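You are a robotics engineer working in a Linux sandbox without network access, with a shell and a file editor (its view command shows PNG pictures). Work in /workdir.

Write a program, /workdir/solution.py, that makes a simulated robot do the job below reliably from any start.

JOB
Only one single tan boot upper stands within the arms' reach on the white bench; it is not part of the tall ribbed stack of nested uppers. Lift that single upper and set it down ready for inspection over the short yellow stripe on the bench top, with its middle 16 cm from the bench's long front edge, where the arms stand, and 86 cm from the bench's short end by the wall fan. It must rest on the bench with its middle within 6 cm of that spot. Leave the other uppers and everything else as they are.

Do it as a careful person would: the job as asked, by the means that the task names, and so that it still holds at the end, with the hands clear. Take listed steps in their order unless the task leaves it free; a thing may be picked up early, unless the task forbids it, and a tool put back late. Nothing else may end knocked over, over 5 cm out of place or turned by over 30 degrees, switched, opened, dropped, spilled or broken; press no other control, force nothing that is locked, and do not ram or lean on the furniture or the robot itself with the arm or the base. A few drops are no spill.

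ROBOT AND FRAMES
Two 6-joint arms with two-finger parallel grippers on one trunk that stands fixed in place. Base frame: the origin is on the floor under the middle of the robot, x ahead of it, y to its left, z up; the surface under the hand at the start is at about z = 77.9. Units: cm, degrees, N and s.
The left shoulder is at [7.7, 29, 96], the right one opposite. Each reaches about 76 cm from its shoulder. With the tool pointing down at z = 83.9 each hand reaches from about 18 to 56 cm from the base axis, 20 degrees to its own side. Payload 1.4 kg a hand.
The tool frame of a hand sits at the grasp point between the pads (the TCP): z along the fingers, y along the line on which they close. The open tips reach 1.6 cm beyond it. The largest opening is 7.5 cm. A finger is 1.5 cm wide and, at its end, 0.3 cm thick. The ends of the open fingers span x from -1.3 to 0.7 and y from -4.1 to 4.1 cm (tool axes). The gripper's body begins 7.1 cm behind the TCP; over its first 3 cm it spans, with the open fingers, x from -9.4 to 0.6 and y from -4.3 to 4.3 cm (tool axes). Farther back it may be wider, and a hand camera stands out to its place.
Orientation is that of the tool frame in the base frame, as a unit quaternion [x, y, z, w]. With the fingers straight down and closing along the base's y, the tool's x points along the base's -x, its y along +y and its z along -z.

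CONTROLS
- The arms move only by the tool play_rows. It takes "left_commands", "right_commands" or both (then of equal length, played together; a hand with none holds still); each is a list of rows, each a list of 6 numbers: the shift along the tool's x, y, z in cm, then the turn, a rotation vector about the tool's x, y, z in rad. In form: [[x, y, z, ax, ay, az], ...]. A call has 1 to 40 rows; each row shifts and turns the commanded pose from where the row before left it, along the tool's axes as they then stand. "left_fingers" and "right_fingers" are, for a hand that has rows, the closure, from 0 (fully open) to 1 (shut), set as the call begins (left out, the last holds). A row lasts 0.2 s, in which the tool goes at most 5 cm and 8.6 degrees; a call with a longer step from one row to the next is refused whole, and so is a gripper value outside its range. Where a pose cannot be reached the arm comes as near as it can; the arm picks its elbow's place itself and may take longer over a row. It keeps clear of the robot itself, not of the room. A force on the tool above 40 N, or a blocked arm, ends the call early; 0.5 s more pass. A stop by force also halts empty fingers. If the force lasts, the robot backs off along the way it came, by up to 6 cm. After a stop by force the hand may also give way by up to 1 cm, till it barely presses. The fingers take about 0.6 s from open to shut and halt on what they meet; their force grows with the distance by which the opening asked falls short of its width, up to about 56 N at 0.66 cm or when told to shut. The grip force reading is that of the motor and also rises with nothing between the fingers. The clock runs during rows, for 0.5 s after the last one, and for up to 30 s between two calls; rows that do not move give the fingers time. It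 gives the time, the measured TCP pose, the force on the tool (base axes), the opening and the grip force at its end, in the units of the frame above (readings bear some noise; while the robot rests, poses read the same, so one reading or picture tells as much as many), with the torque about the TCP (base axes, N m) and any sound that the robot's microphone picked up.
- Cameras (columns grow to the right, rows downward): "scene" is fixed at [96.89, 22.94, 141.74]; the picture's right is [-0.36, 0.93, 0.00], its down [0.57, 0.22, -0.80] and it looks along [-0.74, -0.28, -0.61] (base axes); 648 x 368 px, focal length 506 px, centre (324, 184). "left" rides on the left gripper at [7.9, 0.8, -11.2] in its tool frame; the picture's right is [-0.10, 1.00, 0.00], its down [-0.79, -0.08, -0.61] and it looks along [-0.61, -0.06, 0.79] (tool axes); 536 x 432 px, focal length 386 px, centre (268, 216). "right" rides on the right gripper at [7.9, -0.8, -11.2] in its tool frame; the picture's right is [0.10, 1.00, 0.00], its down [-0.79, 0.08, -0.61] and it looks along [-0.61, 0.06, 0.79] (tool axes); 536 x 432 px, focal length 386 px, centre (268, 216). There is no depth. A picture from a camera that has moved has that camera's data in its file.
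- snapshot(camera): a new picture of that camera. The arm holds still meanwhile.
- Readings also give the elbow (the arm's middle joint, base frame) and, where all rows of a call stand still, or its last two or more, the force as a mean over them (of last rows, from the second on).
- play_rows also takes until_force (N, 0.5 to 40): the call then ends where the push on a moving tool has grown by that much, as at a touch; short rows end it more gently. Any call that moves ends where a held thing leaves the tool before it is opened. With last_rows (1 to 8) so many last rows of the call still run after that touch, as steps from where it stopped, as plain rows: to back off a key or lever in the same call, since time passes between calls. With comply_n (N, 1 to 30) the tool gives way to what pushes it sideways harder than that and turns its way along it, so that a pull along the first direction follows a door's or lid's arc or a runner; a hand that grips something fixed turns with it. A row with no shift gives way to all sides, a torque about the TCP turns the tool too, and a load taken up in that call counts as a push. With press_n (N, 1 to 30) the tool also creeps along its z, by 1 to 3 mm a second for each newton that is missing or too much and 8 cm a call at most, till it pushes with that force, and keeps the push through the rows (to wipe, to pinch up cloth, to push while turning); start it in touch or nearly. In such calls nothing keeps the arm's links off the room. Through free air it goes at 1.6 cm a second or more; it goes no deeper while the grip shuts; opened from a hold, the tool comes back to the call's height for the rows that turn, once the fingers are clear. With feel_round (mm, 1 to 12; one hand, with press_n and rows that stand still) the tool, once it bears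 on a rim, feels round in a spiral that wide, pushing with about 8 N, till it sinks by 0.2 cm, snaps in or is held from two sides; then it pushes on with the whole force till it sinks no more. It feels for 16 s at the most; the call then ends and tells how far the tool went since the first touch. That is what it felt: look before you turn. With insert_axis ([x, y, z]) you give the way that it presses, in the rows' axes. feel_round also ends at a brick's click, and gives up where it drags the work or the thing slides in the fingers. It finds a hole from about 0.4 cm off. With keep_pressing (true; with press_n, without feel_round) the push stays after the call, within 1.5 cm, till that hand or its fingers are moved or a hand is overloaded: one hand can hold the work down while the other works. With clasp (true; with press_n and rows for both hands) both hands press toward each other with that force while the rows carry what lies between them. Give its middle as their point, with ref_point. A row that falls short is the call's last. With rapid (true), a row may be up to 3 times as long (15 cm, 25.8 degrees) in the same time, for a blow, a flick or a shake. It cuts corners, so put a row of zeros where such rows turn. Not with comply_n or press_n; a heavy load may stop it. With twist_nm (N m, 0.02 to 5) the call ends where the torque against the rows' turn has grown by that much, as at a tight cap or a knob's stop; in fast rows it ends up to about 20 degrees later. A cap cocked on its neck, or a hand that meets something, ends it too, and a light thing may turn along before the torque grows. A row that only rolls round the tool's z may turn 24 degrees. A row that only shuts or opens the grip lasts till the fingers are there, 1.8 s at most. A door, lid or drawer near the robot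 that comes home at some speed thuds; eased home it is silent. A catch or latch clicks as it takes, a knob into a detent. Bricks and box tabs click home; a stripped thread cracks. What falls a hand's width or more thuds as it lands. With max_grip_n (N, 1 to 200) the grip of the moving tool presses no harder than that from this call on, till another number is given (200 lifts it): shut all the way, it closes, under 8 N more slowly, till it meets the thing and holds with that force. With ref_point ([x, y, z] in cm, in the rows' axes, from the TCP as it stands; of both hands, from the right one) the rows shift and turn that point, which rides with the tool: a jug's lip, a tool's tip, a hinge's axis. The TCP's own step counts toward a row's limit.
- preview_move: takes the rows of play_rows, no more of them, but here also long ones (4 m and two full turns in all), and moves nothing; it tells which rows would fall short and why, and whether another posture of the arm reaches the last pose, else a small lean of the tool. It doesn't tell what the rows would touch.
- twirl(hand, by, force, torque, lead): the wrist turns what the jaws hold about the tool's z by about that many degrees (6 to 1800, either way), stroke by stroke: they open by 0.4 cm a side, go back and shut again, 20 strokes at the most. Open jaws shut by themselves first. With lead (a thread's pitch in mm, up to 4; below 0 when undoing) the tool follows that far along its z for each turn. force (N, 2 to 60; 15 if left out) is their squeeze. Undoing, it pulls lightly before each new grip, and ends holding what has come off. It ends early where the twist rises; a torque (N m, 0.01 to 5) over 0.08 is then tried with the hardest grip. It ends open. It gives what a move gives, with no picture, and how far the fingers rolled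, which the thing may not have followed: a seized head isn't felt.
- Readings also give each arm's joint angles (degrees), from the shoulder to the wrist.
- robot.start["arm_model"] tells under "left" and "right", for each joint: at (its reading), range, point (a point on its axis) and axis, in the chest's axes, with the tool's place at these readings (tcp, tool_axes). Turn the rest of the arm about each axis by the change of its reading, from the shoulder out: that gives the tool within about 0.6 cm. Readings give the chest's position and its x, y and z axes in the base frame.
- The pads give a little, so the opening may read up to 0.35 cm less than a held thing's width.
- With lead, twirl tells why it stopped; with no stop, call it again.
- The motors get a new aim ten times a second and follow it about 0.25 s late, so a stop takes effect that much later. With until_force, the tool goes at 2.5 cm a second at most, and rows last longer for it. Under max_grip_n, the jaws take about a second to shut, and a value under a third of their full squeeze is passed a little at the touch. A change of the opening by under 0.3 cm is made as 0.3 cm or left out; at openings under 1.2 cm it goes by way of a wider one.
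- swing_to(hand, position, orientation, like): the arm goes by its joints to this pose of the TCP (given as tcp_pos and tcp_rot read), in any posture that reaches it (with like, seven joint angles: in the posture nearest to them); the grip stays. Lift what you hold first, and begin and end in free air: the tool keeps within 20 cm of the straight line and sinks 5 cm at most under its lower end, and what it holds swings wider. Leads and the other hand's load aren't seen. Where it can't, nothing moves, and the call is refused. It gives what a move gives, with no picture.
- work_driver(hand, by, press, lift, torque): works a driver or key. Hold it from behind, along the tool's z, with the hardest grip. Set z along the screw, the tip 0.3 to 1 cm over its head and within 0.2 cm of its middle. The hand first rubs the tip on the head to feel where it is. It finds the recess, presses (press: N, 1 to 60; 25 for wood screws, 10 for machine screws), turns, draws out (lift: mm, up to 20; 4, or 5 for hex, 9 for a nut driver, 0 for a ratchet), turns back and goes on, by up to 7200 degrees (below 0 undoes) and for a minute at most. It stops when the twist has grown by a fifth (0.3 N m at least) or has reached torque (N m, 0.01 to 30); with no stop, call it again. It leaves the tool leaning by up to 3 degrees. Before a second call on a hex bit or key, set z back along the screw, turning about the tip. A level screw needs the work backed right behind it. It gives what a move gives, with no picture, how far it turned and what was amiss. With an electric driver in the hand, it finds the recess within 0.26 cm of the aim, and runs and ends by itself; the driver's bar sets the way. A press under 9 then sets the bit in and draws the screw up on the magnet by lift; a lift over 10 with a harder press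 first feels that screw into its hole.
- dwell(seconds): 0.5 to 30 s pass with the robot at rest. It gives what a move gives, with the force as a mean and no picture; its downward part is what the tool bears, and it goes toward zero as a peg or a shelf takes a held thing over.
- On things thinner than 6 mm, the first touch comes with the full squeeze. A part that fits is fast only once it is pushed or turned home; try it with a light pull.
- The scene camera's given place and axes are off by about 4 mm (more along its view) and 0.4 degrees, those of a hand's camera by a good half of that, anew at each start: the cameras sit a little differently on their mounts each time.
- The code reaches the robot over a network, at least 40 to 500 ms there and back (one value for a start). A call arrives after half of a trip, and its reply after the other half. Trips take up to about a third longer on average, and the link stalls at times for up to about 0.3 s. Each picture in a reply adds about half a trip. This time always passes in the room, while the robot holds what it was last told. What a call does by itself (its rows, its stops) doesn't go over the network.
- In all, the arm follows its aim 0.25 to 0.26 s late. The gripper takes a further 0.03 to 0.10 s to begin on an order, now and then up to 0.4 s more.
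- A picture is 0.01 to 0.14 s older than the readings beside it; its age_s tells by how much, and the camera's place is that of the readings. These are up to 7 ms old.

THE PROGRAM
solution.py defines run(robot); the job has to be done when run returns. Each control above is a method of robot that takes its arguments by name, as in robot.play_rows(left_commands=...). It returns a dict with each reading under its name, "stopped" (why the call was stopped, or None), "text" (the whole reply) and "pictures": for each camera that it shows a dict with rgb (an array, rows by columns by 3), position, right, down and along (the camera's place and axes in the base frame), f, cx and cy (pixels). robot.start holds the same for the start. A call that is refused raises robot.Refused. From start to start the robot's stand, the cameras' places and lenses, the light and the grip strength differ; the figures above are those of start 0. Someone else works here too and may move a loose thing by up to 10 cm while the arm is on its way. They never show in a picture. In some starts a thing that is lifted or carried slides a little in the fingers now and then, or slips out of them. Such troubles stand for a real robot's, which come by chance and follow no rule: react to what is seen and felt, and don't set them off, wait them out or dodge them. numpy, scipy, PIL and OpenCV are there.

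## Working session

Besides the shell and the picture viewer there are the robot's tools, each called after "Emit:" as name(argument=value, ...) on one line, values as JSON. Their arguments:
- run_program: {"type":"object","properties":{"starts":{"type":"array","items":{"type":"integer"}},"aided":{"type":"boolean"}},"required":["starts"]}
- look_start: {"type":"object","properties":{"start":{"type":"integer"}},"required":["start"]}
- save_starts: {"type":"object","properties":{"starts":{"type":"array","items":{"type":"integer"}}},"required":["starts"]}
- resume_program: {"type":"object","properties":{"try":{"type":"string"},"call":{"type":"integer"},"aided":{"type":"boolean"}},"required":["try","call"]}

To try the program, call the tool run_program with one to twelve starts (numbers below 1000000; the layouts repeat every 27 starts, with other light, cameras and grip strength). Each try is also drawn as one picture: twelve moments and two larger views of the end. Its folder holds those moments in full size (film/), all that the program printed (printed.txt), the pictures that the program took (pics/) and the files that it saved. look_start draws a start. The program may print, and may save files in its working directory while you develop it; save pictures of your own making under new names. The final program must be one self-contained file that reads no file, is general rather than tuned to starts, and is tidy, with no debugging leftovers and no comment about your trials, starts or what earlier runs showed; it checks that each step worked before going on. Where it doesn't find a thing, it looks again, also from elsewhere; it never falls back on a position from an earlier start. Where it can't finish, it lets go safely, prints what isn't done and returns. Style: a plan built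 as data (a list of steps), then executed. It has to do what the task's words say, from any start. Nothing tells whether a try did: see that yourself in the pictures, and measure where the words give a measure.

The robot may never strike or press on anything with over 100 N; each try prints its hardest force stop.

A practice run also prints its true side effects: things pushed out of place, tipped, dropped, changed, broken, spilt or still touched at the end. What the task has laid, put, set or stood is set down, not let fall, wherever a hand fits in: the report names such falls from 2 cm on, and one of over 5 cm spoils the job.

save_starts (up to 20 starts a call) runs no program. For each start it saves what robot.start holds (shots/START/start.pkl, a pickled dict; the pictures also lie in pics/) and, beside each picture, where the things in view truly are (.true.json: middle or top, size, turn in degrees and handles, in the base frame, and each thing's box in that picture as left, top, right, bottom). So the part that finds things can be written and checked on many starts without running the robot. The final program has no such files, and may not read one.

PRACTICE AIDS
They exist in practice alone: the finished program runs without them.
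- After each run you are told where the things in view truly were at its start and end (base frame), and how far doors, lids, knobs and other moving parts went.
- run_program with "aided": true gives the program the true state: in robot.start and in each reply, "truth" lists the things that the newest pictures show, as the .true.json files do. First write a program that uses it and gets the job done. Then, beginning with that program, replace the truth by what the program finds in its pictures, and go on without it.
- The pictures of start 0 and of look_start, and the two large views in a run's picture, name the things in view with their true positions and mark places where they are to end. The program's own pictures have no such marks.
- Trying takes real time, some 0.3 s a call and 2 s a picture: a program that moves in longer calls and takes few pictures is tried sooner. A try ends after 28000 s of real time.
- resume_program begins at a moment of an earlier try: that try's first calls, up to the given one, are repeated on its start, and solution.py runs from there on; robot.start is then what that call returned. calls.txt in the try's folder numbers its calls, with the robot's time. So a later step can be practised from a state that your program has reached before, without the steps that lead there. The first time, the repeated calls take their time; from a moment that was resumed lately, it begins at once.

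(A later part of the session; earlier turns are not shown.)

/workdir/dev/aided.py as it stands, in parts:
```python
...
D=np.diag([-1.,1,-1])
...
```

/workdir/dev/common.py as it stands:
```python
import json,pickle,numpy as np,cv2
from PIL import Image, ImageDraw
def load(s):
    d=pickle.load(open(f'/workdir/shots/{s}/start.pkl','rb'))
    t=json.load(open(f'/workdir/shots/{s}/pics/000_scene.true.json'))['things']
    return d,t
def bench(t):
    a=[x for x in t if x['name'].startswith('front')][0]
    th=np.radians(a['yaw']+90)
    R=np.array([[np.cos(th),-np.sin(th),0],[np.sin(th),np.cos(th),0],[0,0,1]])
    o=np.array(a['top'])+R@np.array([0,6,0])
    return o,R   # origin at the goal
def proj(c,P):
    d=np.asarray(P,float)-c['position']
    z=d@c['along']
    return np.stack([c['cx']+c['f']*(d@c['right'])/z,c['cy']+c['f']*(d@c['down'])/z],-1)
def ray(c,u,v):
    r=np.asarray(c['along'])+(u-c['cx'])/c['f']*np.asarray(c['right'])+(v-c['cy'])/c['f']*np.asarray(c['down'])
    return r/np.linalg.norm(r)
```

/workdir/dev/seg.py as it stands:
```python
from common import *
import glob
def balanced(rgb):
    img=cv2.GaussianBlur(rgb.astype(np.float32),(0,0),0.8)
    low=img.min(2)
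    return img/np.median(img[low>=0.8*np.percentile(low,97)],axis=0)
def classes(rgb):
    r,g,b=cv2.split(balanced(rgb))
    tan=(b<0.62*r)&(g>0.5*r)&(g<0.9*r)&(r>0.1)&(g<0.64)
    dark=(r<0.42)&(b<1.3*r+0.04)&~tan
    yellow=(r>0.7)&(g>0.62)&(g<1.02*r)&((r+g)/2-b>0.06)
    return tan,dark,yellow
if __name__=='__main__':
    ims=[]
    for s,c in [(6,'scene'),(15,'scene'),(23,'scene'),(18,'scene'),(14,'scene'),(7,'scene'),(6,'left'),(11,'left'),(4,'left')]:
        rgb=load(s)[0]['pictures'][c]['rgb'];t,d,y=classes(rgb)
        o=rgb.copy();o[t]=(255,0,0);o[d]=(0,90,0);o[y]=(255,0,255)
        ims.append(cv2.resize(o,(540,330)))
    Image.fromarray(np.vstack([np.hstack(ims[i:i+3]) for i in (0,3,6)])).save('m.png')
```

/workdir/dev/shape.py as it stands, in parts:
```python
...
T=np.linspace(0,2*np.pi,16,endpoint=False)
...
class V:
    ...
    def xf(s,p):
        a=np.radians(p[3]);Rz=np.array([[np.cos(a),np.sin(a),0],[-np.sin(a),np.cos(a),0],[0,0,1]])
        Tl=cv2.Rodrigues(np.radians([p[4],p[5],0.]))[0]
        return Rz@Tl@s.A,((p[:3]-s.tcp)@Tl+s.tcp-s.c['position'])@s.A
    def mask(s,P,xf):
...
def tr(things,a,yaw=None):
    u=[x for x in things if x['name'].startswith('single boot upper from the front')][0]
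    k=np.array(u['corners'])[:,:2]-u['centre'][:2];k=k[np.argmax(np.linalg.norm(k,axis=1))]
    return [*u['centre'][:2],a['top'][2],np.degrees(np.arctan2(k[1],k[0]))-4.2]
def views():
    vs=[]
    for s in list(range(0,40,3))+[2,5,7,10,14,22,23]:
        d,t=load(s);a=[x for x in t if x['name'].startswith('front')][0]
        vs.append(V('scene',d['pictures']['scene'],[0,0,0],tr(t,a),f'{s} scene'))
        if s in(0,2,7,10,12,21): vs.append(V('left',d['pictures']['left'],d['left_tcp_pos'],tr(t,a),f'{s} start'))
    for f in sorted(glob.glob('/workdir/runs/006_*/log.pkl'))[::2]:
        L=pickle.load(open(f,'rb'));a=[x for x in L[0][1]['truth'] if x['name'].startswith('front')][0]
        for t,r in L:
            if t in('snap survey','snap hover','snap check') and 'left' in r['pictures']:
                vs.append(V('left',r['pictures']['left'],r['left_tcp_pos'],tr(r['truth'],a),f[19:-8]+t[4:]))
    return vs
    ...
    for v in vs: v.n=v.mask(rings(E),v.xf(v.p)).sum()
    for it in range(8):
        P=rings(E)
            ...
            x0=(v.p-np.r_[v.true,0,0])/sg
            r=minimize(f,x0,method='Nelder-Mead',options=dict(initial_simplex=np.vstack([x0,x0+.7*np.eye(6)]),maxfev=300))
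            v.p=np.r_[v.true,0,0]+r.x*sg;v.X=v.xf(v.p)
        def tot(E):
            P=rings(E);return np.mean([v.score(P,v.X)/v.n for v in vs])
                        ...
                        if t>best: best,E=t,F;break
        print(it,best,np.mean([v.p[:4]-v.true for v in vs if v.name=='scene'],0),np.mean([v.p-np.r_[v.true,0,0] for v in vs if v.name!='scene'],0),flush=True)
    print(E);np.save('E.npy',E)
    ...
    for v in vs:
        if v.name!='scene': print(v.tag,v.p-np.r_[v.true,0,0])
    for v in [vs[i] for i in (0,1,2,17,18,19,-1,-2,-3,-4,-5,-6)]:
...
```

View /workdir/dev/m.png

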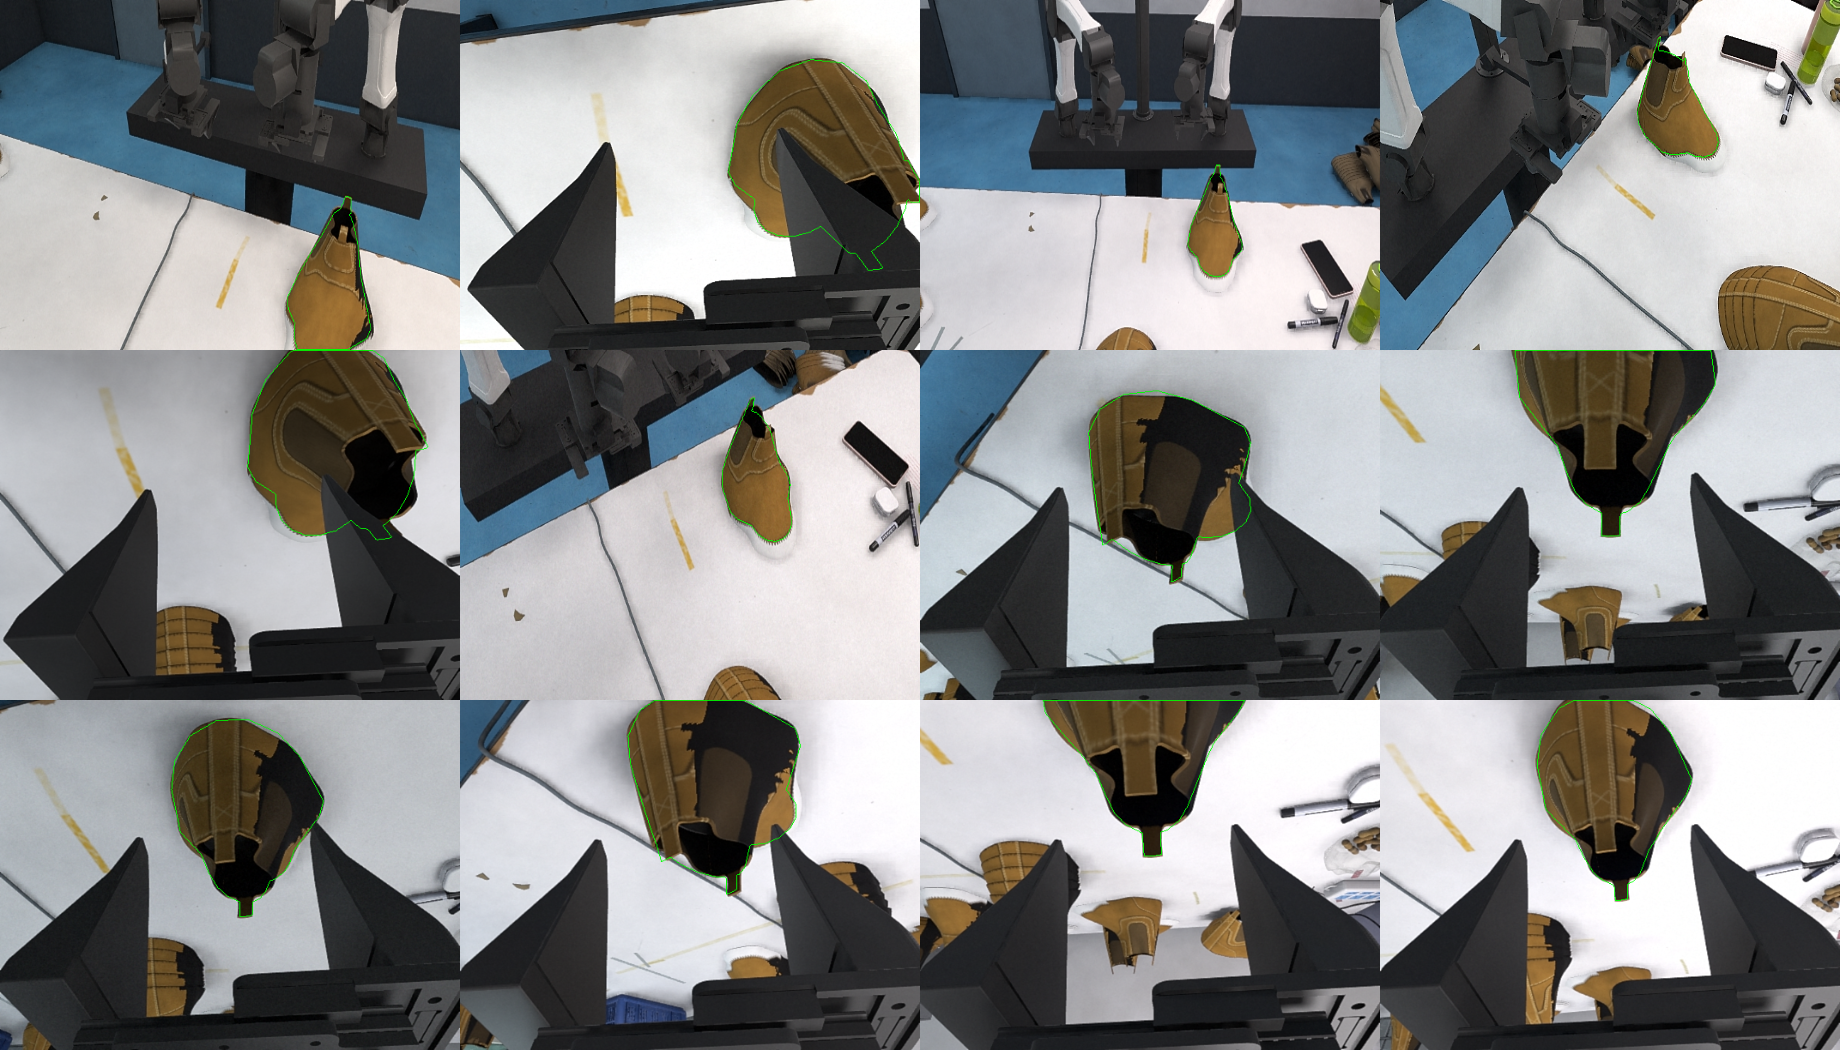

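```bash
cd /workdir/dev && python3 - <<'E'
s=open('shape.py').read()
s=s.replace("        def tot(E):","""        for grp in ([v for v in vs if v.name=='scene'],[v for v in vs if v.name!='scene']):
            m=np.mean([v.p[:4]-v.true for v in grp],0);print('  bias',m,end='')
            for v in grp: v.X=v.xf(v.p-np.r_[m,0,0]*(it<13))
        def tot(E):""").replace("range(8)","range(14)").replace("[::2]","").replace("        print(it,best,","        print(it,round(best,4),").replace("        if v.name!='scene': print(v.tag,v.p-np.r_[v.true,0,0])","        pass\n    for k in('scene','start','survey','hover','check'):\n        D=np.array([v.p-np.r_[v.true,0,0] for v in vs if v.tag.endswith(k)]);print(k,D.mean(0),D.std(0))")
s=s.replace("np.mean([v.p[:4]-v.true for v in vs if v.name=='scene'],0),","")
open('shape.py','w').write(s)
E
time python3 shape.py
```

```text
  bias [ 1.19 -0.6   0.06  0.61]  bias [-0.3  -0.14  0.53  0.93]0 0.9922 [-0.3  -0.14  0.53  0.93  0.32  2.36]
  bias [ 0.53 -0.09  0.1   0.72]  bias [-0.    0.08  0.15  1.72]1 1.0094 [-0.    0.08  0.15  1.72  0.38  1.72]
  bias [ 0.28 -0.09  0.09  0.49]  bias [0.11 0.11 0.07 0.71]2 1.0132 [0.11 0.11 0.07 0.71 0.66 1.36]
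  bias [ 0.11 -0.1   0.06  0.72]  bias [0.05 0.05 0.07 0.83]3 1.0139 [0.05 0.05 0.07 0.83 0.66 1.08]
  bias [ 0.11 -0.13  0.06  0.37]  bias [0.02 0.03 0.01 0.52]4 1.0151 [0.02 0.03 0.01 0.52 0.72 1.07]
  bias [ 0.07 -0.12  0.04  0.27]  bias [0.02 0.04 0.01 0.47]5 1.0166 [0.02 0.04 0.01 0.47 0.64 1.06]
  bias [ 0.07 -0.11  0.03  0.23]  bias [0.01 0.03 0.   0.47]6 1.0171 [0.01 0.03 0.   0.47 0.59 1.09]
  bias [ 0.07 -0.1   0.02  0.22]  bias [0.   0.02 0.01 0.54]7 1.0175 [0.   0.02 0.01 0.54 0.54 1.12]
  bias [ 0.07 -0.09  0.01  0.19]  bias [0.01 0.02 0.01 0.5 ]8 1.0176 [0.01 0.02 0.01 0.5  0.53 1.12]
  bias [ 0.07 -0.09  0.01  0.15]  bias [0.01 0.02 0.01 0.51]9 1.0175 [0.01 0.02 0.01 0.51 0.53 1.11]
  bias [ 0.06 -0.09  0.02  0.12]  bias [0.01 0.02 0.01 0.46]10 1.0175 [0.01 0.02 0.01 0.46 0.54 1.1 ]
  bias [ 0.05 -0.09  0.01  0.17]  bias [0.01 0.02 0.01 0.45]11 1.0175 [0.01 0.02 0.01 0.45 0.54 1.09]
  bias [ 0.06 -0.09  0.01  0.17]  bias [0.   0.02 0.01 0.43]12 1.0176 [0.   0.02 0.01 0.43 0.53 1.09]
  bias [ 0.06 -0.09  0.    0.2 ]  bias [0.   0.01 0.   0.41]13 1.0199 [0.   0.01 0.   0.41 0.53 1.1 ]
[[ 0.35  0.1   0.1  10.    7.6 ]
 [ 8.1  -0.3   1.4   6.    5.25]
 [ 0.65 -0.05  4.5   9.5   6.1 ]
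 [-2.7   0.4  11.2   5.55  3.65]
 [-1.2   0.65 14.9   2.8   2.5 ]
 [ 1.95  0.6   0.35  6.55  9.  ]
 [-6.7   0.07 14.5   0.1   1.37]
 [-5.92  0.65 17.5   0.1   0.67]
 [ 1.    0.5  14.5   0.1   0.6 ]
 [ 1.15  0.35 17.15  0.1   0.55]]
scene [ 0.06 -0.09  0.    0.2   0.    0.  ] [0.53 0.52 0.28 0.55 0.   0.  ]
start [-0.17  0.02  0.21  1.09  1.    1.39] [0.35 0.44 0.11 1.17 1.68 1.87]
survey [ 0.04  0.05 -0.1   0.74  0.37  0.54] [0.16 0.54 0.26 1.64 1.36 2.49]
hover [-0.01 -0.15 -0.03 -0.99 -0.    1.79] [0.23 0.39 0.43 1.03 1.72 2.28]
check [0.06 0.13 0.04 1.13 0.97 0.82] [0.2  0.85 0.2  1.88 1.44 2.5 ]
real	1m22.940s
user	1m22.878s
sys	0m0.216s
```

```bash
cd /workdir && cat > dev/main.py <<'E'
"""Lift the single boot upper and set it down over the short yellow stripe.

The upper is located by fitting its outline to the pictures, pinched at the collar,
carried clear of the bench and set down on the stripe, 16 cm from the front edge.
Lengths are in cm, angles in degrees, places in the base frame.
"""
from collections import namedtuple

import cv2
import numpy as np
from scipy.optimize import minimize
from scipy.spatial.transform import Rotation

# The job and the robot.
FROM_FRONT_EDGE = 16.0
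PLACE_TOLERANCE = 3.0
NOMINAL_BENCH_Z = 77.9
REACH = 65.0                  # from the base axis
SIDE_SIGN = {"left": 1, "right": -1}
ARM_FOOT = np.array([6.0, 30.0])          # left arm; the right one is its mirror image
REST = np.array([24.0, 32.0, 102.0])
UP = np.array([0.0, 0.0, 1.0])
# What the open gripper covers in the left hand's picture (pixels).
GRIPPER_OUTLINE = np.array([
    (0, 322), (120, 213), (158, 167), (176, 167), (184, 200), (182, 380), (268, 380), (268, 335),
    (378, 326), (358, 185), (362, 146), (380, 146), (416, 186), (536, 282), (536, 432), (0, 432)])

# The upper's leather as level ellipses: x, y, z, half length, half width.
# The origin is on the bench under its middle, with x toward the toe.
SECTIONS = np.array([
    (0.35, 0.1, 0.1, 10.0, 7.6),      # hem
    (1.95, 0.6, 0.35, 6.55, 9.0),     # flare of the hem
    (8.1, -0.3, 1.4, 6.0, 5.25),      # toe
    (0.65, -0.05, 4.5, 9.5, 6.1),     # instep
    (-2.7, 0.4, 11.2, 5.3, 3.65),     # ankle
    (-1.2, 0.65, 14.9, 2.8, 2.5),     # collar, front
    (-4.3, 0.6, 14.8, 1.9, 2.3),      # collar, rear
    (-6.3, 0.6, 14.5, 0.1, 0.65),     # rear pull tab
    (-5.9, 0.6, 17.5, 0.1, 0.65),
    (1.0, 0.5, 14.5, 0.1, 0.6),       # front pull tab
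    (1.15, 0.35, 17.15, 0.1, 0.55)])
CONVEX_PARTS = [[0, 1, 3], [2, 3], [3, 4], [4, 5, 6], [7, 8], [9, 10]]
MIDDLE_HEIGHT = 6.6
PINCH_POINT = np.array([-1.6, 0.55, 12.1])
REAR_TAB_BEHIND_PINCH = 4.6

# Handling.
LOOK_HEIGHT = 24.0            # of the TCP over the bench, well above the pull tabs
TOOL_LEAN = 25.0              # leaning outward lets the arm reach across at collar height
STANDOFF = 8.5
GRIP_N = 25.0
LIFT = 5.4
TOE_UP = 4.0                  # keeps the hanging upper level
MAX_SLIDE = 1.8
MAX_ATTEMPTS = 8


class Setback(Exception):
    """A step did not have the effect that it was to have."""


# ---------------------------------------------------------------- geometry

def heading(yaw):
    return np.array([np.cos(np.radians(yaw)), np.sin(np.radians(yaw))])


def bearing(vector):
    return np.degrees(np.arctan2(vector[1], vector[0]))


def wrap(angle):
    return (angle + 180.0) % 360.0 - 180.0


def yaw_matrix(yaw):
    c, s = heading(yaw)
    return np.array([[c, -s, 0.0], [s, c, 0.0], [0.0, 0.0, 1.0]])


def apart(a, b):
    """Distance between two places as seen from above."""
    return float(np.linalg.norm(a[:2] - b[:2]))


def tool_rotation(yaw, lean):
    """Fingers down, with their tips leaning toward the heading and closing across it."""
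    return Rotation.from_euler("ZY", [yaw, 180.0 - lean], degrees=True)


def section_points():
    angle = np.linspace(0.0, 2.0 * np.pi, 16, endpoint=False)
    x, y, z, a, b = SECTIONS.T[:, :, None]
    return np.stack([x + a * np.cos(angle), y + b * np.sin(angle), z + 0.0 * angle], axis=-1)


SECTION_POINTS = section_points()


# ---------------------------------------------------------------- seeing

# place: on the bench under the middle; tilt: the camera's error about the base's x and y;
# match: how well the outlines agree; seen: the share of the upper that the picture shows.
Upper = namedtuple("Upper", "place yaw tilt match seen")
Spot = namedtuple("Spot", "place yaw")


def grow(mask, pixels):
    size = 2 * int(pixels) + 1
    return cv2.dilate(mask.astype(np.uint8), np.ones((size, size), np.uint8)) > 0


def patches(mask, least):
    """The connected patches of a mask with at least so many pixels, largest first."""
    _, labels, stats, _ = cv2.connectedComponentsWithStats(mask.astype(np.uint8))
    areas = stats[1:, cv2.CC_STAT_AREA]
    return [labels == i + 1 for i in np.argsort(-areas) if areas[i] >= least]


class View:
    """A picture with its camera, and its pixels sorted by colour against the white bench."""

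    def __init__(self, camera, picture, tcp=None):
        self.position = np.array(picture["position"], float)
        self.axes = np.array([picture["right"], picture["down"], picture["along"]], float).T
        self.focal = picture["f"]
        self.centre = np.array([picture["cx"], picture["cy"]]) - 0.5
        self.on_hand = tcp is not None
        self.pivot = tcp if self.on_hand else self.position

        image = cv2.GaussianBlur(np.asarray(picture["rgb"], np.float32), (0, 0), 0.8)
        whiteness = image.min(axis=2)
        white = np.median(image[whiteness >= 0.8 * np.percentile(whiteness, 97)], axis=0)
        r, g, b = cv2.split(image / np.maximum(white, 1.0))
        self.tan = (b < 0.62 * r) & (g > 0.5 * r) & (g < 0.9 * r) & (r > 0.1) & (g < 0.64)
        self.yellow = (r > 0.7) & (g > 0.62) & (g < 1.02 * r) & ((r + g) / 2 - b > 0.06)
        self.bright = (r > 0.58) & (g > 0.58)
        dark = (r < 0.42) & (b < 1.3 * r + 0.04)

        # +1 speaks for the upper, -1 against it. Dark is its lining unless it may be the robot.
        self.evidence = np.where(dark, float(self.on_hand), -1.0).astype(np.float32)
        if self.on_hand:
            gripper = cv2.fillPoly(np.zeros(dark.shape, np.uint8), [GRIPPER_OUTLINE], 1)
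            self.evidence[gripper[:, ::SIDE_SIGN[camera]] > 0] = 0.0
        self.evidence[self.tan] = 1.0

    def project(self, points, tilt=(0.0, 0.0)):
        correction = cv2.Rodrigues(np.radians([tilt[0], tilt[1], 0.0]))[0]
        local = ((points - self.pivot) @ correction + self.pivot - self.position) @ self.axes
        return local[..., :2] / np.maximum(local[..., 2:], 1.0) * self.focal + self.centre

    def ray(self, pixel):
        return self.axes @ np.append((np.asarray(pixel) - self.centre) / self.focal, 1.0)

    def outline(self, pose, border=0):
        """Mask of the upper at pose (x, y, z, yaw, two tilts), on a canvas with that border."""
        points = SECTION_POINTS @ yaw_matrix(pose[3]).T + pose[:3]
        pixels = ((self.project(points, pose[4:]) + border) * 16).astype(np.int32)
        mask = np.zeros(np.add(self.tan.shape, 2 * border), np.uint8)
        for part in CONVEX_PARTS:
            cv2.fillConvexPoly(mask, cv2.convexHull(pixels[part].reshape(-1, 2)), 1, shift=4)
        return mask


def fit_outline(view, start, expected, spread, area, effort):
    """Move the outline onto the leather, straying from the expected pose by about spread."""
    def cost(pose):
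        mask = view.outline(pose)
        support = cv2.mean(view.evidence, mask)[0] * cv2.countNonZero(mask)
        return 0.002 * np.sum(((pose - expected) / spread) ** 2) - support / area

    steps = np.diag(np.minimum(spread, [1.5, 1.5, 0.7, 12.0, 2.5, 2.5]))
    options = {"initial_simplex": np.vstack([start, start + steps]), "maxfev": effort}
    return minimize(cost, start, method="Nelder-Mead", options=options)


def judge(view, pose):
    """The upper at that pose, with how well the picture bears it out."""
    mask = view.outline(pose) > 0
    leather = view.evidence > 0
    around = grow(mask, 2.5 * view.focal / np.linalg.norm(pose[:3] - view.position)) & ~mask
    hits = np.sum(mask & leather)
    misses = np.sum(mask & (view.evidence < 0)) + np.sum(around & leather)
    match = hits / max(hits + misses, 1) if np.sum(mask & view.tan) > 0.1 * hits else 0.0
    seen = hits / max(cv2.countNonZero(view.outline(pose, border=300)), 1)
    return Upper(pose[:3], wrap(pose[3]), pose[4:], match, seen)


def detect_upper(view, bench_z):
    """The upper that stands alone within reach, or None if the picture shows none."""
    tilt = 3.0 if view.on_hand else 0.02
    spread = np.array([15.0, 15.0, 1.0 if view.on_hand else 0.3, 1e4, tilt, tilt])
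    found = []
    for patch in patches(view.tan, 400)[:6]:
        rows, columns = np.nonzero(patch)
        ray = view.ray([columns.mean(), rows.mean()])
        if ray[2] > -0.1:
            continue
        x, y, _ = view.position + ray * (bench_z + MIDDLE_HEIGHT - view.position[2]) / ray[2]
        if np.hypot(x, y) > REACH + 3.0 or x < 15.0:
            continue
        starts = [np.array([x, y, bench_z, yaw, 0.0, 0.0]) for yaw in range(0, 360, 45)]
        area = max(cv2.countNonZero(view.outline(starts[0])), len(rows))
        for keep, effort in ((3, 120), (1, 300), (1, 300)):
            fits = [fit_outline(view, start, [x, y, bench_z, 0.0, 0.0, 0.0], spread, area, effort)
                    for start in starts]
            starts = [fit.x for fit in sorted(fits, key=lambda fit: fit.fun)[:keep]]
        upper = judge(view, starts[0])
        if upper.match > 0.72 and upper.seen > 0.2 and np.hypot(*upper.place[:2]) < REACH:
            found.append(upper)
    return best_sighting(found)


def best_sighting(uppers):
    return max(filter(None, uppers), key=lambda u: u.match + 0.3 * u.seen, default=None)


def track_upper(view, upper):
    """Refine a known pose of the upper in a close view that shows only part of it."""
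    pose = expected = np.array([*upper.place, upper.yaw, *upper.tilt])
    spread = np.array([1.5, 1.5, 0.25, 4.0, 1.5, 1.5])
    area = max(cv2.countNonZero(view.outline(pose)), 1000)
    for _ in range(2):
        pose = fit_outline(view, pose, expected, spread, area, 200).x
    return judge(view, pose)


def front_edge(bench, grid, known, inward_yaw):
    """The bench's front edge in a view from above, as (inward normal, offset), or None."""
    tops = patches(bench, 2000)
    if not tops:
        return None
    first = np.any(tops, axis=0).argmax(axis=0)
    columns = np.nonzero((first > 2) & known[first - 3, np.arange(len(first))])[0]
    points = grid[first[columns], columns, :2]
    on_edge = points[:0]
    for yaw in inward_yaw + np.arange(-12.0, 12.1, 1.0):
        offsets = points @ heading(yaw)
        for offset in offsets[::4]:
            near = points[np.abs(offsets - offset) < 0.5]
            if len(near) > len(on_edge):
                on_edge = near
    if len(on_edge) < 60:
        return None
    middle = on_edge.mean(axis=0)
    normal = np.linalg.svd(on_edge - middle, full_matrices=False)[2][1]
    normal = normal * np.sign(normal[0])
    return normal, middle @ normal


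def detect_spot(view, bench_z):
    """The place on the short yellow stripe at the asked distance from the edge, or None."""
    x, y = np.meshgrid(np.arange(10.0, 75.0, 0.25), np.arange(-55.0, 55.0, 0.25), indexing="ij")
    grid = np.stack([x, y, np.full_like(x, bench_z)], axis=-1)
    pixels = view.project(grid).astype(np.float32)
    yellow, bright, known = (
        cv2.remap(mask.astype(np.uint8), pixels, None, cv2.INTER_NEAREST) > 0
        for mask in (view.yellow, view.bright, np.ones_like(view.bright)))
    for patch in patches(yellow, 80):
        points = grid[patch][:, :2]
        middle = points.mean(axis=0)
        axes = np.linalg.svd(points - middle, full_matrices=False)[2]
        length, width = np.ptp(points @ axes.T, axis=0)
        on_bench = bright[grow(patch, 5) & ~patch].mean() > 0.8
        if not (on_bench and 6.0 < length < 25.0 and width < 3.5 and abs(axes[0, 0]) > 0.7):
            continue
        edge = front_edge(bright, grid, known, bearing(axes[0] * np.sign(axes[0, 0])))
        if edge is None:
            continue
        normal, offset = edge
        shift = FROM_FRONT_EDGE - (middle @ normal - offset)
        if abs(shift) < 7.0:
            return Spot(middle + shift * normal, bearing(normal))
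    return None


def rear_tab_height(view, yaw):
    """How high the held upper's near pull tab stands over the TCP, or None if it isn't there."""
    column = int(view.centre[0])
    strip = view.tan[:, column - 60:column + 60]
    for patch in patches(strip, 2000):
        rows = np.nonzero(patch.sum(axis=1) > 12)[0]
        if len(rows) and rows[0] < 40:
            ray = view.ray([column, rows[-1]])
            ahead = (view.pivot - view.position)[:2] @ heading(yaw) - REAR_TAB_BEHIND_PINCH
            return view.position[2] + ray[2] * ahead / (ray[:2] @ heading(yaw)) - view.pivot[2]
    return None


# ---------------------------------------------------------------- moving

class Hand:
    """One arm: its latest readings and the pose that it was last told to take."""

    def __init__(self, robot, side):
        self.robot = robot
        self.side = side
        self.foot = ARM_FOOT * [1, SIDE_SIGN[side]]
        self.read(robot.start)
        self.aim, self.aim_rotation = self.position, self.rotation

    def read(self, reply):
        self.position = np.array(reply[f"{self.side}_tcp_pos"], float)
        self.rotation = Rotation.from_quat(reply[f"{self.side}_tcp_rot"])
        self.opening = reply[f"{self.side}_gripper_width"]

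    def play(self, rows, **options):
        try:
            reply = self.robot.play_rows(**{f"{self.side}_commands": rows}, **options)
        except self.robot.Refused as refusal:
            self.aim, self.aim_rotation = self.position, self.rotation
            raise Setback(f"the move was refused: {refusal}") from refusal
        self.read(reply)
        if reply["stopped"] or f"{self.side} hand out of reach" in reply["text"]:
            self.aim, self.aim_rotation = self.position, self.rotation
        if reply["stopped"]:
            raise Setback(f"the move was stopped: {reply['stopped']}")

    def glide(self, position, rotation, stride):
        """Command a straight, even move with at most stride cm in a row."""
        start, shift = self.aim_rotation, position - self.aim
        turn = (start.inv() * rotation).as_rotvec()
        needed = max(np.linalg.norm(shift) / stride, np.degrees(np.linalg.norm(turn)) / 5.0)
        count = int(np.clip(np.ceil(needed), 1, 40))
        rows = []
        for i in range(count):
            axes = start * Rotation.from_rotvec(turn * i / count)
            rows.append((np.append(axes.inv().apply(shift), turn) / count).tolist())
        self.aim, self.aim_rotation = position, rotation
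        self.play(rows)

    def go(self, position, rotation, stride=2.5, within=None):
        """Go to a pose; with within, make up for the soft joints till it is that near."""
        self.glide(position, rotation, stride)
        if within is None:
            return
        for _ in range(2):
            if within < np.linalg.norm(position - self.position) < 3.5:
                self.glide(self.aim + 0.8 * (position - self.position), rotation, stride)
        if np.linalg.norm(position - self.position) > within + 1.2:
            raise Setback("the hand did not get to where it was sent")

    def grip(self, closure):
        self.play([[0.0] * 6] * 3, **{f"{self.side}_fingers": closure}, max_grip_n=GRIP_N)

    def rise(self, z):
        """Go up to at least that height, a little toward the arm's foot to stay in reach."""
        if self.position[2] < z - 2.5:
            inward = self.foot - self.position[:2]
            distance = np.linalg.norm(inward)
            place = self.position[:2] + inward * np.interp(distance, [25, 50], [0, 5]) / distance
            self.go(np.append(place, z - 1.0), self.aim_rotation)

    def lookout(self, place, bench_z):
        """The pose from which an upper at that place is seen whole between the fingers."""
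        outward = place[:2] - self.foot
        distance, yaw = np.linalg.norm(outward), bearing(outward)
        radius = np.interp(distance, [24.0, 52.0], [16.0, 37.0])
        lean = np.interp(distance, [24.0, 52.0], [1.0, 15.0])
        position = np.append(self.foot + radius * heading(yaw), bench_z + LOOK_HEIGHT)
        return position, tool_rotation(yaw, lean)

    def rest(self):
        self.go(REST * [1, SIDE_SIGN[self.side], 1], tool_rotation(0.0, 5.0), within=3.0)


# ---------------------------------------------------------------- the job

class Job:
    """What is known so far, and the actions that the plan is made of."""

    def __init__(self, robot):
        self.robot = robot
        self.hands = {side: Hand(robot, side) for side in SIDE_SIGN}
        self.hand = None
        self.bench_z = NOMINAL_BENCH_Z
        self.upper = None
        self.spot = None
        self.tool_yaw = 0.0
        self.pinched_at = None    # the TCP when the fingers shut; None while they are open
        self.tab_height = None
        self.slide = 0.0          # how far the upper has sunk in the fingers

    def look(self, camera):
        picture = self.robot.snapshot(camera=camera)["pictures"][camera]
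        return View(camera, picture, self.hands[camera].position if camera in self.hands else None)

    def viewpoints(self, hands):
        """Yield sets of views: from here first, then with the hands at other places."""
        yield [self.look("scene")] + [self.look(hand.side) for hand in hands]
        for hand in hands:
            hand.rise(self.bench_z + LOOK_HEIGHT)
            hand.rest()
        for hand in hands:
            for yaw, distance in ((-10, 34), (-45, 34), (-50, 48), (-10, 48), (25, 38)):
                place = hand.foot + distance * heading(yaw * SIDE_SIGN[hand.side])
                hand.go(*hand.lookout(place, self.bench_z))
                yield [self.look("scene"), self.look(hand.side)]
            hand.rest()

    def search_upper(self, hands):
        for views in self.viewpoints(hands):
            upper = best_sighting(detect_upper(view, self.bench_z) for view in views)
            if upper:
                return upper
        raise Setback("no single upper is seen standing within reach")

    def pinch_pose(self, standoff=0.0):
        rotation = tool_rotation(self.tool_yaw, TOOL_LEAN)
        point = self.upper.place + yaw_matrix(self.upper.yaw) @ PINCH_POINT
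        return point - rotation.apply([0.0, 0.0, standoff]), rotation

    def placing_pose(self):
        """The TCP's place and yaw with the upper on the spot, along the stripe if in reach."""
        outward = self.spot.place - self.hand.foot
        freedom = np.interp(np.linalg.norm(outward), [48.0, 56.0], [50.0, 15.0])
        yaw = bearing(outward) + np.clip(wrap(self.spot.yaw - bearing(outward)), -freedom, freedom)
        offset = yaw_matrix(self.upper.yaw + yaw - self.tool_yaw) @ PINCH_POINT
        return self.spot.place + offset[:2], yaw

    def confirm_upper(self, allowed):
        upper = track_upper(self.look(self.hand.side), self.upper)
        if upper.match < 0.8 or apart(upper.place, self.upper.place) > allowed:
            raise Setback("the upper is not where it was seen")
        return upper

    def confirm_hold(self):
        if self.hand.opening < 0.12:
            raise Setback("the fingers are empty")
        yaw = bearing(self.hand.rotation.apply([-1.0, 0.0, 0.0]))
        height = rear_tab_height(self.look(self.hand.side), yaw)
        if height is None:
            raise Setback("the collar is not seen in the fingers")
        if self.tab_height is None:
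            self.tab_height = height
        self.slide = float(np.clip(self.tab_height - height, 0.0, 3.0))
        if abs(self.tab_height - height) > MAX_SLIDE:
            raise Setback("the upper has slid in the fingers")

    def choose_hand(self):
        self.upper = self.search_upper(list(self.hands.values()))
        working, idle = ("left", "right") if self.upper.place[1] >= 0 else ("right", "left")
        self.hands[idle].rise(self.bench_z + LOOK_HEIGHT)
        self.hands[idle].rest()
        self.hand = self.hands[working]

    def survey_upper(self):
        """Measure the upper with the hand camera, following it if it isn't well in view."""
        self.hand.rise(self.bench_z + LOOK_HEIGHT)
        for _ in range(4):
            expected = self.upper.place
            self.hand.go(*self.hand.lookout(expected, self.bench_z))
            upper = detect_upper(self.look(self.hand.side), self.bench_z)
            if upper and upper.match > 0.85 and upper.seen > 0.75:
                self.upper = upper
                if apart(upper.place, expected) < 4.0:
                    self.bench_z = upper.place[2]
                    return
            else:
                self.upper = self.search_upper([self.hand])
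        raise Setback("the hand camera gets no clear view of the standing upper")

    def find_spot(self):
        if self.spot:
            return
        for views in self.viewpoints([self.hand]):
            for view in views:
                self.spot = detect_spot(view, self.bench_z)
                if self.spot:
                    return
        raise Setback("the yellow stripe and the front edge are not seen")

    def line_up(self):
        facing_away = abs(wrap(self.upper.yaw - bearing(self.upper.place[:2] - self.hand.foot))) < 90
        self.tool_yaw = self.upper.yaw if facing_away else wrap(self.upper.yaw + 180.0)
        for _ in range(3):
            self.hand.go(*self.pinch_pose(STANDOFF), stride=2.0, within=0.7)
            self.upper = self.confirm_upper(allowed=2.5)
            if apart(self.hand.position, self.pinch_pose(STANDOFF)[0]) < 1.0:
                return
        raise Setback("the hand does not come to rest over the collar")

    def straddle(self):
        self.hand.go(*self.pinch_pose(), stride=1.2, within=0.7)
        self.confirm_upper(allowed=1.8)

    def pinch(self):
        self.pinched_at, self.tab_height, self.slide = self.hand.position, None, 0.0
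        self.hand.grip(1.0)
        self.pinched_at = self.hand.position
        if self.hand.opening > 3.0:
            raise Setback("the fingers did not shut on the collar")
        self.confirm_hold()

    def hold_over(self, place, yaw, stride):
        position = np.append(place, self.pinched_at[2] + LIFT + self.slide)
        self.hand.go(position, tool_rotation(yaw, TOOL_LEAN + TOE_UP), stride, within=1.8)
        self.confirm_hold()

    def lift(self):
        self.hold_over(self.pinched_at[:2], self.tool_yaw, stride=1.0)

    def carry(self):
        start = self.pinched_at[:2]
        end, yaw = self.placing_pose()
        legs = int(apart(start, end) // 9.0) + 1
        for share in np.arange(1, legs + 1) / legs:
            self.hold_over(start + share * (end - start),
                           self.tool_yaw + share * wrap(yaw - self.tool_yaw), stride=1.5)
        self.upper = self.upper._replace(place=np.append(self.spot.place, self.bench_z))

    def set_down(self):
        """Lower the hand to the height at which the upper stood on the bench."""
        z = self.pinched_at[2] + self.slide
        yaw = bearing(self.hand.aim_rotation.apply([-1.0, 0.0, 0.0]))
        for _ in range(4):
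            gap = self.hand.position[2] - z
            if gap < 0.2:
                return
            self.hand.go(self.hand.aim - (gap + 0.2) * UP, tool_rotation(yaw, TOOL_LEAN), stride=0.7)
        if self.hand.position[2] - z > 0.8:
            raise Setback("the upper did not come down to the bench")

    def let_go(self):
        self.hand.grip(0.0)
        if self.hand.opening < 6.0:
            raise Setback("the fingers did not open")
        self.pinched_at = None

    def withdraw(self):
        """Draw the open fingers back along their length till they are above the pull tabs."""
        back = self.hand.aim_rotation.apply([0.0, 0.0, -1.0])
        climb = self.bench_z + LOOK_HEIGHT - 2.5 - self.hand.aim[2]
        if climb > 0:
            self.hand.go(self.hand.aim + back * climb / back[2], self.hand.aim_rotation,
                         stride=1.5, within=2.0)

    def check_place(self):
        self.survey_upper()
        miss = apart(self.upper.place, self.spot.place)
        if miss > PLACE_TOLERANCE:
            raise Setback(f"the upper stands {miss:.1f} cm from the spot")

    def stand_clear(self):
        self.hand.rest()
        upper = detect_upper(self.look("scene"), self.bench_z)
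        if upper and upper.seen > 0.6 and apart(upper.place, self.spot.place) > 1.5 * PLACE_TOLERANCE:
            self.upper = upper
            raise Setback("the upper has not stayed on the spot")

    def back_off(self):
        """Put down what is held and get the fingers clear of it."""
        if self.hand is None:
            return
        actions = [self.withdraw]
        if self.pinched_at is not None:
            actions.insert(0, self.let_go)
            if self.hand.opening >= 0.12:
                actions.insert(0, self.set_down)
        for action in actions:
            try:
                action()
            except Setback as setback:
                print(f"While backing off: {setback}.")


# After a setback the hand backs off and the plan goes on from the step named by retry_from.
Step = namedtuple("Step", "name action retry_from")
PLAN = [
    Step("choose a hand", Job.choose_hand, "choose a hand"),
    Step("measure the upper", Job.survey_upper, "measure the upper"),
    Step("find the spot", Job.find_spot, "measure the upper"),
    Step("line up over the collar", Job.line_up, "measure the upper"),
    Step("straddle the collar", Job.straddle, "measure the upper"),
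    Step("pinch the collar", Job.pinch, "measure the upper"),
    Step("lift the upper", Job.lift, "measure the upper"),
    Step("carry it over the spot", Job.carry, "measure the upper"),
    Step("set it down", Job.set_down, "measure the upper"),
    Step("let go", Job.let_go, "check its place"),
    Step("withdraw the fingers", Job.withdraw, "check its place"),
    Step("check its place", Job.check_place, "measure the upper"),
    Step("stand clear", Job.stand_clear, "check its place"),
]


def run(robot):
    job = Job(robot)
    names = [step.name for step in PLAN]
    index, attempts = 0, 1
    while index < len(PLAN):
        step = PLAN[index]
        try:
            step.action(job)
            index += 1
        except Setback as setback:
            print(f"Could not {step.name}: {setback}.")
            job.back_off()
            if attempts == MAX_ATTEMPTS:
                print("Giving up. Not done: " + ", ".join(names[index:]) + ".")
                return
            index, attempts = names.index(step.retry_from), attempts + 1
    print(f"Done: the upper stands {apart(job.upper.place, job.spot.place):.1f} cm from the spot.")
E
cat > dev/offline.py <<'E'
from common import *
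import main as M, glob, time, sys
from shape import tr
np.set_printoptions(precision=2,suppress=True,linewidth=170)
def summ(k,A):
    A=np.array(A);print(k,len(A),'\n  mean',A.mean(0),'\n  min ',A.min(0),'\n  max ',A.max(0))
S={}
def add(k,tag,u,true):
    if u is None: print('none',k,tag);return
    e=np.r_[u.place-true[:3],M.wrap(u.yaw-true[3]),u.match,u.seen];S.setdefault(k,[]).append(e)
    if np.linalg.norm(e[:2])>3 or abs(e[3])>15: print('big',k,tag,e)
def spot(k,tag,v,o,yaw,quiet=False):
    s=M.detect_spot(v,o[2])
    if s is None:
        if not quiet: print('no spot',k,tag)
        return
    S.setdefault('spot '+k,[]).append(np.r_[s.place-o[:2],s.yaw-yaw])
t0=time.time()
if sys.argv[1]=='a':
  for s in sorted(int(x.split('/')[-1]) for x in glob.glob('/workdir/shots/*')):
    d,t=load(s);a=[x for x in t if x['name'].startswith('front')][0];o,R=bench(t);us=[]
    try: true=np.array(tr(t,a))
    except IndexError: true=np.array(tr(json.load(open(f'/workdir/shots/{s}/pics/000_left.true.json'))['things'],a))
    for cam in('scene','left','right'):
        v=M.View(cam,d['pictures'][cam],None if cam=='scene' else np.array(d[cam+'_tcp_pos']))
        u=M.detect_upper(v,77.9);us.append(u)
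        if u or cam!='right': add('start '+cam,s,u,true)
        spot('start '+cam,s,v,o,a['yaw']+90,cam!='scene')
    add('start best',s,M.best_sighting(us),true)
else:
  for f in sorted(glob.glob('/workdir/runs/006_*/log.pkl')):
    L=pickle.load(open(f,'rb'));a=[x for x in L[0][1]['truth'] if x['name'].startswith('front')][0];o,R=bench(L[0][1]['truth']);tag=f[18:-8];H=[]
    for t,r in L:
        if not t.startswith('snap'):continue
        cam=list(r['pictures'])[0];k=t[5:]
        v=M.View(cam,r['pictures'][cam],None if cam=='scene' else np.array(r[cam+'_tcp_pos']))
        try:true=np.array(tr(r['truth'],a))
        except IndexError: pass
        if k in('survey','check'):
            w=M.detect_upper(v,77.9 if k=='survey' else o[2]);add(k+' '+cam,tag,w,true)
            if cam=='left':u=w
        if k=='survey': spot(k+cam,tag,v,o,a['yaw']+90,cam!='scene')
        if k in('hover','down'):
            w=M.track_upper(v,u);add(k,tag,w,true);S.setdefault(k+' shift',[]).append(w.place-u.place);u=w
        if k in('close','lift','carry','lower') and cam=='left': H.append(M.rear_tab_height(v,a['yaw']+90))
    S.setdefault('tab',[]).append(np.r_[H[0],np.array(H[1:])-H[0]])
for k in S: summ(k,S[k])
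print(time.time()-t0)
E
cd dev; export OMP_NUM_THREADS=1 OPENBLAS_NUM_THREADS=1; python3 offline.py a > a.txt 2>&1 & python3 offline.py b; wait; cat a.txt
```

```text
survey left 12 
  mean [-0.01  0.07 -0.14  0.91  0.97  0.98] 
  min  [-0.88 -0.69 -0.76 -1.74  0.96  0.96] 
  max  [0.54 1.06 0.28 5.39 0.97 0.99]
spot surveyleft 1 
  mean [ 0.64 -1.39 -0.38] 
  min  [ 0.64 -1.39 -0.38] 
  max  [ 0.64 -1.39 -0.38]
survey scene 12 
  mean [-0.11 -0.05 -0.48  0.84  0.96  0.84] 
  min  [-0.95 -1.03 -0.9  -1.67  0.88  0.68] 
  max  [0.58 0.82 0.37 4.24 0.99 0.93]
spot surveyscene 12 
  mean [ 0.42  1.02 -0.03] 
  min  [-0.93  0.3  -1.23] 
  max  [2.22 1.8  0.71]
hover 12 
  mean [ 0.05 -0.14 -0.07 -0.53  0.98  0.48] 
  min  [-1.07 -0.9  -0.68 -2.03  0.97  0.3 ] 
  max  [0.97 0.4  0.58 2.48 0.98 0.62]
hover shift 12 
  mean [ 0.06 -0.21  0.06] 
  min  [-0.34 -0.68 -0.1 ] 
  max  [0.43 0.04 0.3 ]
down 12 
  mean [ 0.29 -0.22  0.39  2.34  0.91  0.53] 
  min  [-0.52 -0.86 -0.59 -1.67  0.89  0.4 ] 
  max  [0.91 0.25 1.36 6.07 0.94 0.61]
down shift 12 
  mean [ 0.25 -0.06  0.46] 
  min  [-0.13 -0.26  0.03] 
  max  [0.62 0.05 0.79]
check left 12 
  mean [-0.01  0.16  0.01  2.36  0.96  0.96] 
  min  [-0.46 -1.27 -0.29 -0.46  0.96  0.95] 
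  max  [0.31 1.72 0.44 6.68 0.97 0.97]
check scene 12 
  mean [-0.03 -0.13 -0.09 -0.31  0.95  0.81] 
  min  [-1.47 -0.77 -0.25 -2.89  0.92  0.66] 
  max  [1.15 0.79 0.02 2.13 0.97 0.89]
tab 12 
  mean [ 5.33 -0.03 -0.06 -0.22] 
  min  [ 5.06 -0.62 -0.69 -0.86] 
  max  [5.57 0.43 0.42 0.16]
40.476682901382446
big start right 28 [ -2.29  -1.77  -1.58 -15.35   0.95   0.4 ]
big start right 30 [-2.65 -1.94  0.91  8.12  0.94  0.27]
big start left 32 [ 0.06 -3.78 -0.45 -2.14  0.95  0.54]
big start right 32 [-0.27 -5.05 -0.22  1.61  0.97  0.31]
start scene 40 
  mean [-0.2  -0.13 -0.26  0.61  0.97  0.86] 
  min  [-2.08 -1.67 -1.08 -1.94  0.92  0.63] 
  max  [1.94 0.93 1.05 3.2  0.99 0.94]
spot start scene 40 
  mean [0.29 0.81 0.06] 
  min  [-1.71 -0.75 -1.22] 
  max  [2.22 1.8  1.44]
start left 40 
  mean [-0.29 -0.75  0.17  0.94  0.96  0.71] 
  min  [-2.32 -3.78 -0.84 -7.08  0.95  0.4 ] 
  max  [1.16 1.2  1.24 8.46 0.98 0.88]
spot start left 16 
  mean [ 0.45  0.78 -0.3 ] 
  min  [-1.54 -1.38 -2.36] 
  max  [1.59 2.95 3.35]
start best 40 
  mean [-0.33 -0.22 -0.2   0.59  0.97  0.88] 
  min  [-2.08 -1.89 -1.08 -1.74  0.95  0.64] 
  max  [1.94 0.93 1.05 8.46 0.99 0.94]
spot start right 10 
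  mean [0.2  1.57 1.13] 
  min  [-1.46 -1.31 -1.37] 
  max  [4.09 4.75 5.34]
start right 3 
  mean [-1.74 -2.92 -0.3  -1.88  0.95  0.33] 
  min  [ -2.65  -5.05  -1.58 -15.35   0.94   0.27] 
  max  [-0.27 -1.77  0.91  8.12  0.97  0.4 ]
64.90519142150879
```

```bash
cd /workdir && cat > dev/harness.py <<'E'


# ======================= test harness =======================
import pickle as _pk, inspect as _insp, sys as _sys
_real_run = run
class _Proxy:
    def __init__(s, robot):
        s.r=robot; s.Refused=robot.Refused; s.start=robot.start; s.last=robot.start; s.out=open('notes.txt','w'); s.u=None; s.hook=None; s.log=[]
        s.truth(robot.start)
        a=[x for x in robot.start.get('truth',[]) if x['name'].startswith('front')]
        s.goal=np.array(a[0]['top'])+yaw_matrix(a[0]['yaw']+90)@[0,6,0] if a else np.zeros(3)
        s.byaw=a[0]['yaw']+90 if a else 0
    def truth(s,r):
        u=[x for x in r.get('truth',[]) if x['name'].startswith('single boot upper from the front')]
        if u: s.u=u[0]
    def where(s):
        n=[f.function for f in _insp.stack(0)]
        i=n.index('run') if 'run' in n else 3
        return n[i-1]
    def play_rows(s,**k):
        w=s.where()
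        if s.hook:
            r=s.hook(w,k)
            if r is not None: s.last=r; return r
        r=s.r.play_rows(**k); s.last=r; s.truth(r); side='left' if 'left_commands' in k else 'right'
        t='' if s.u is None else f"mid {np.round(s.u['centre']-s.goal,1)} low {np.round(np.array(s.u['corners'])[:,2]-s.goal[2],1)}"
        print(w,side,r['time'],r[side+'_tcp_pos'],r[side+'_gripper_width'],r[side+'_gripper_force'],r['stopped'],t,[v for kk,v in r.items() if 'reach' in kk or 'sound' in kk or 'hear' in kk],file=s.out,flush=True)
        return r
    def snapshot(s,**k):
        r=s.r.snapshot(**k); s.truth(r); s.log.append((s.where(),{**s.last,**r})); return r
def run(robot):
    p=_Proxy(robot)
    if '_prepare' in globals(): _prepare(p)
    try: _real_run(p)
    finally:
        _pk.dump(p.log,open('log.pkl','wb'))
        if p.u: print('TRUE miss',np.round(p.u['centre']-p.goal,1))
E
cat dev/main.py dev/harness.py > solution.py
```

```text
(no output)
```

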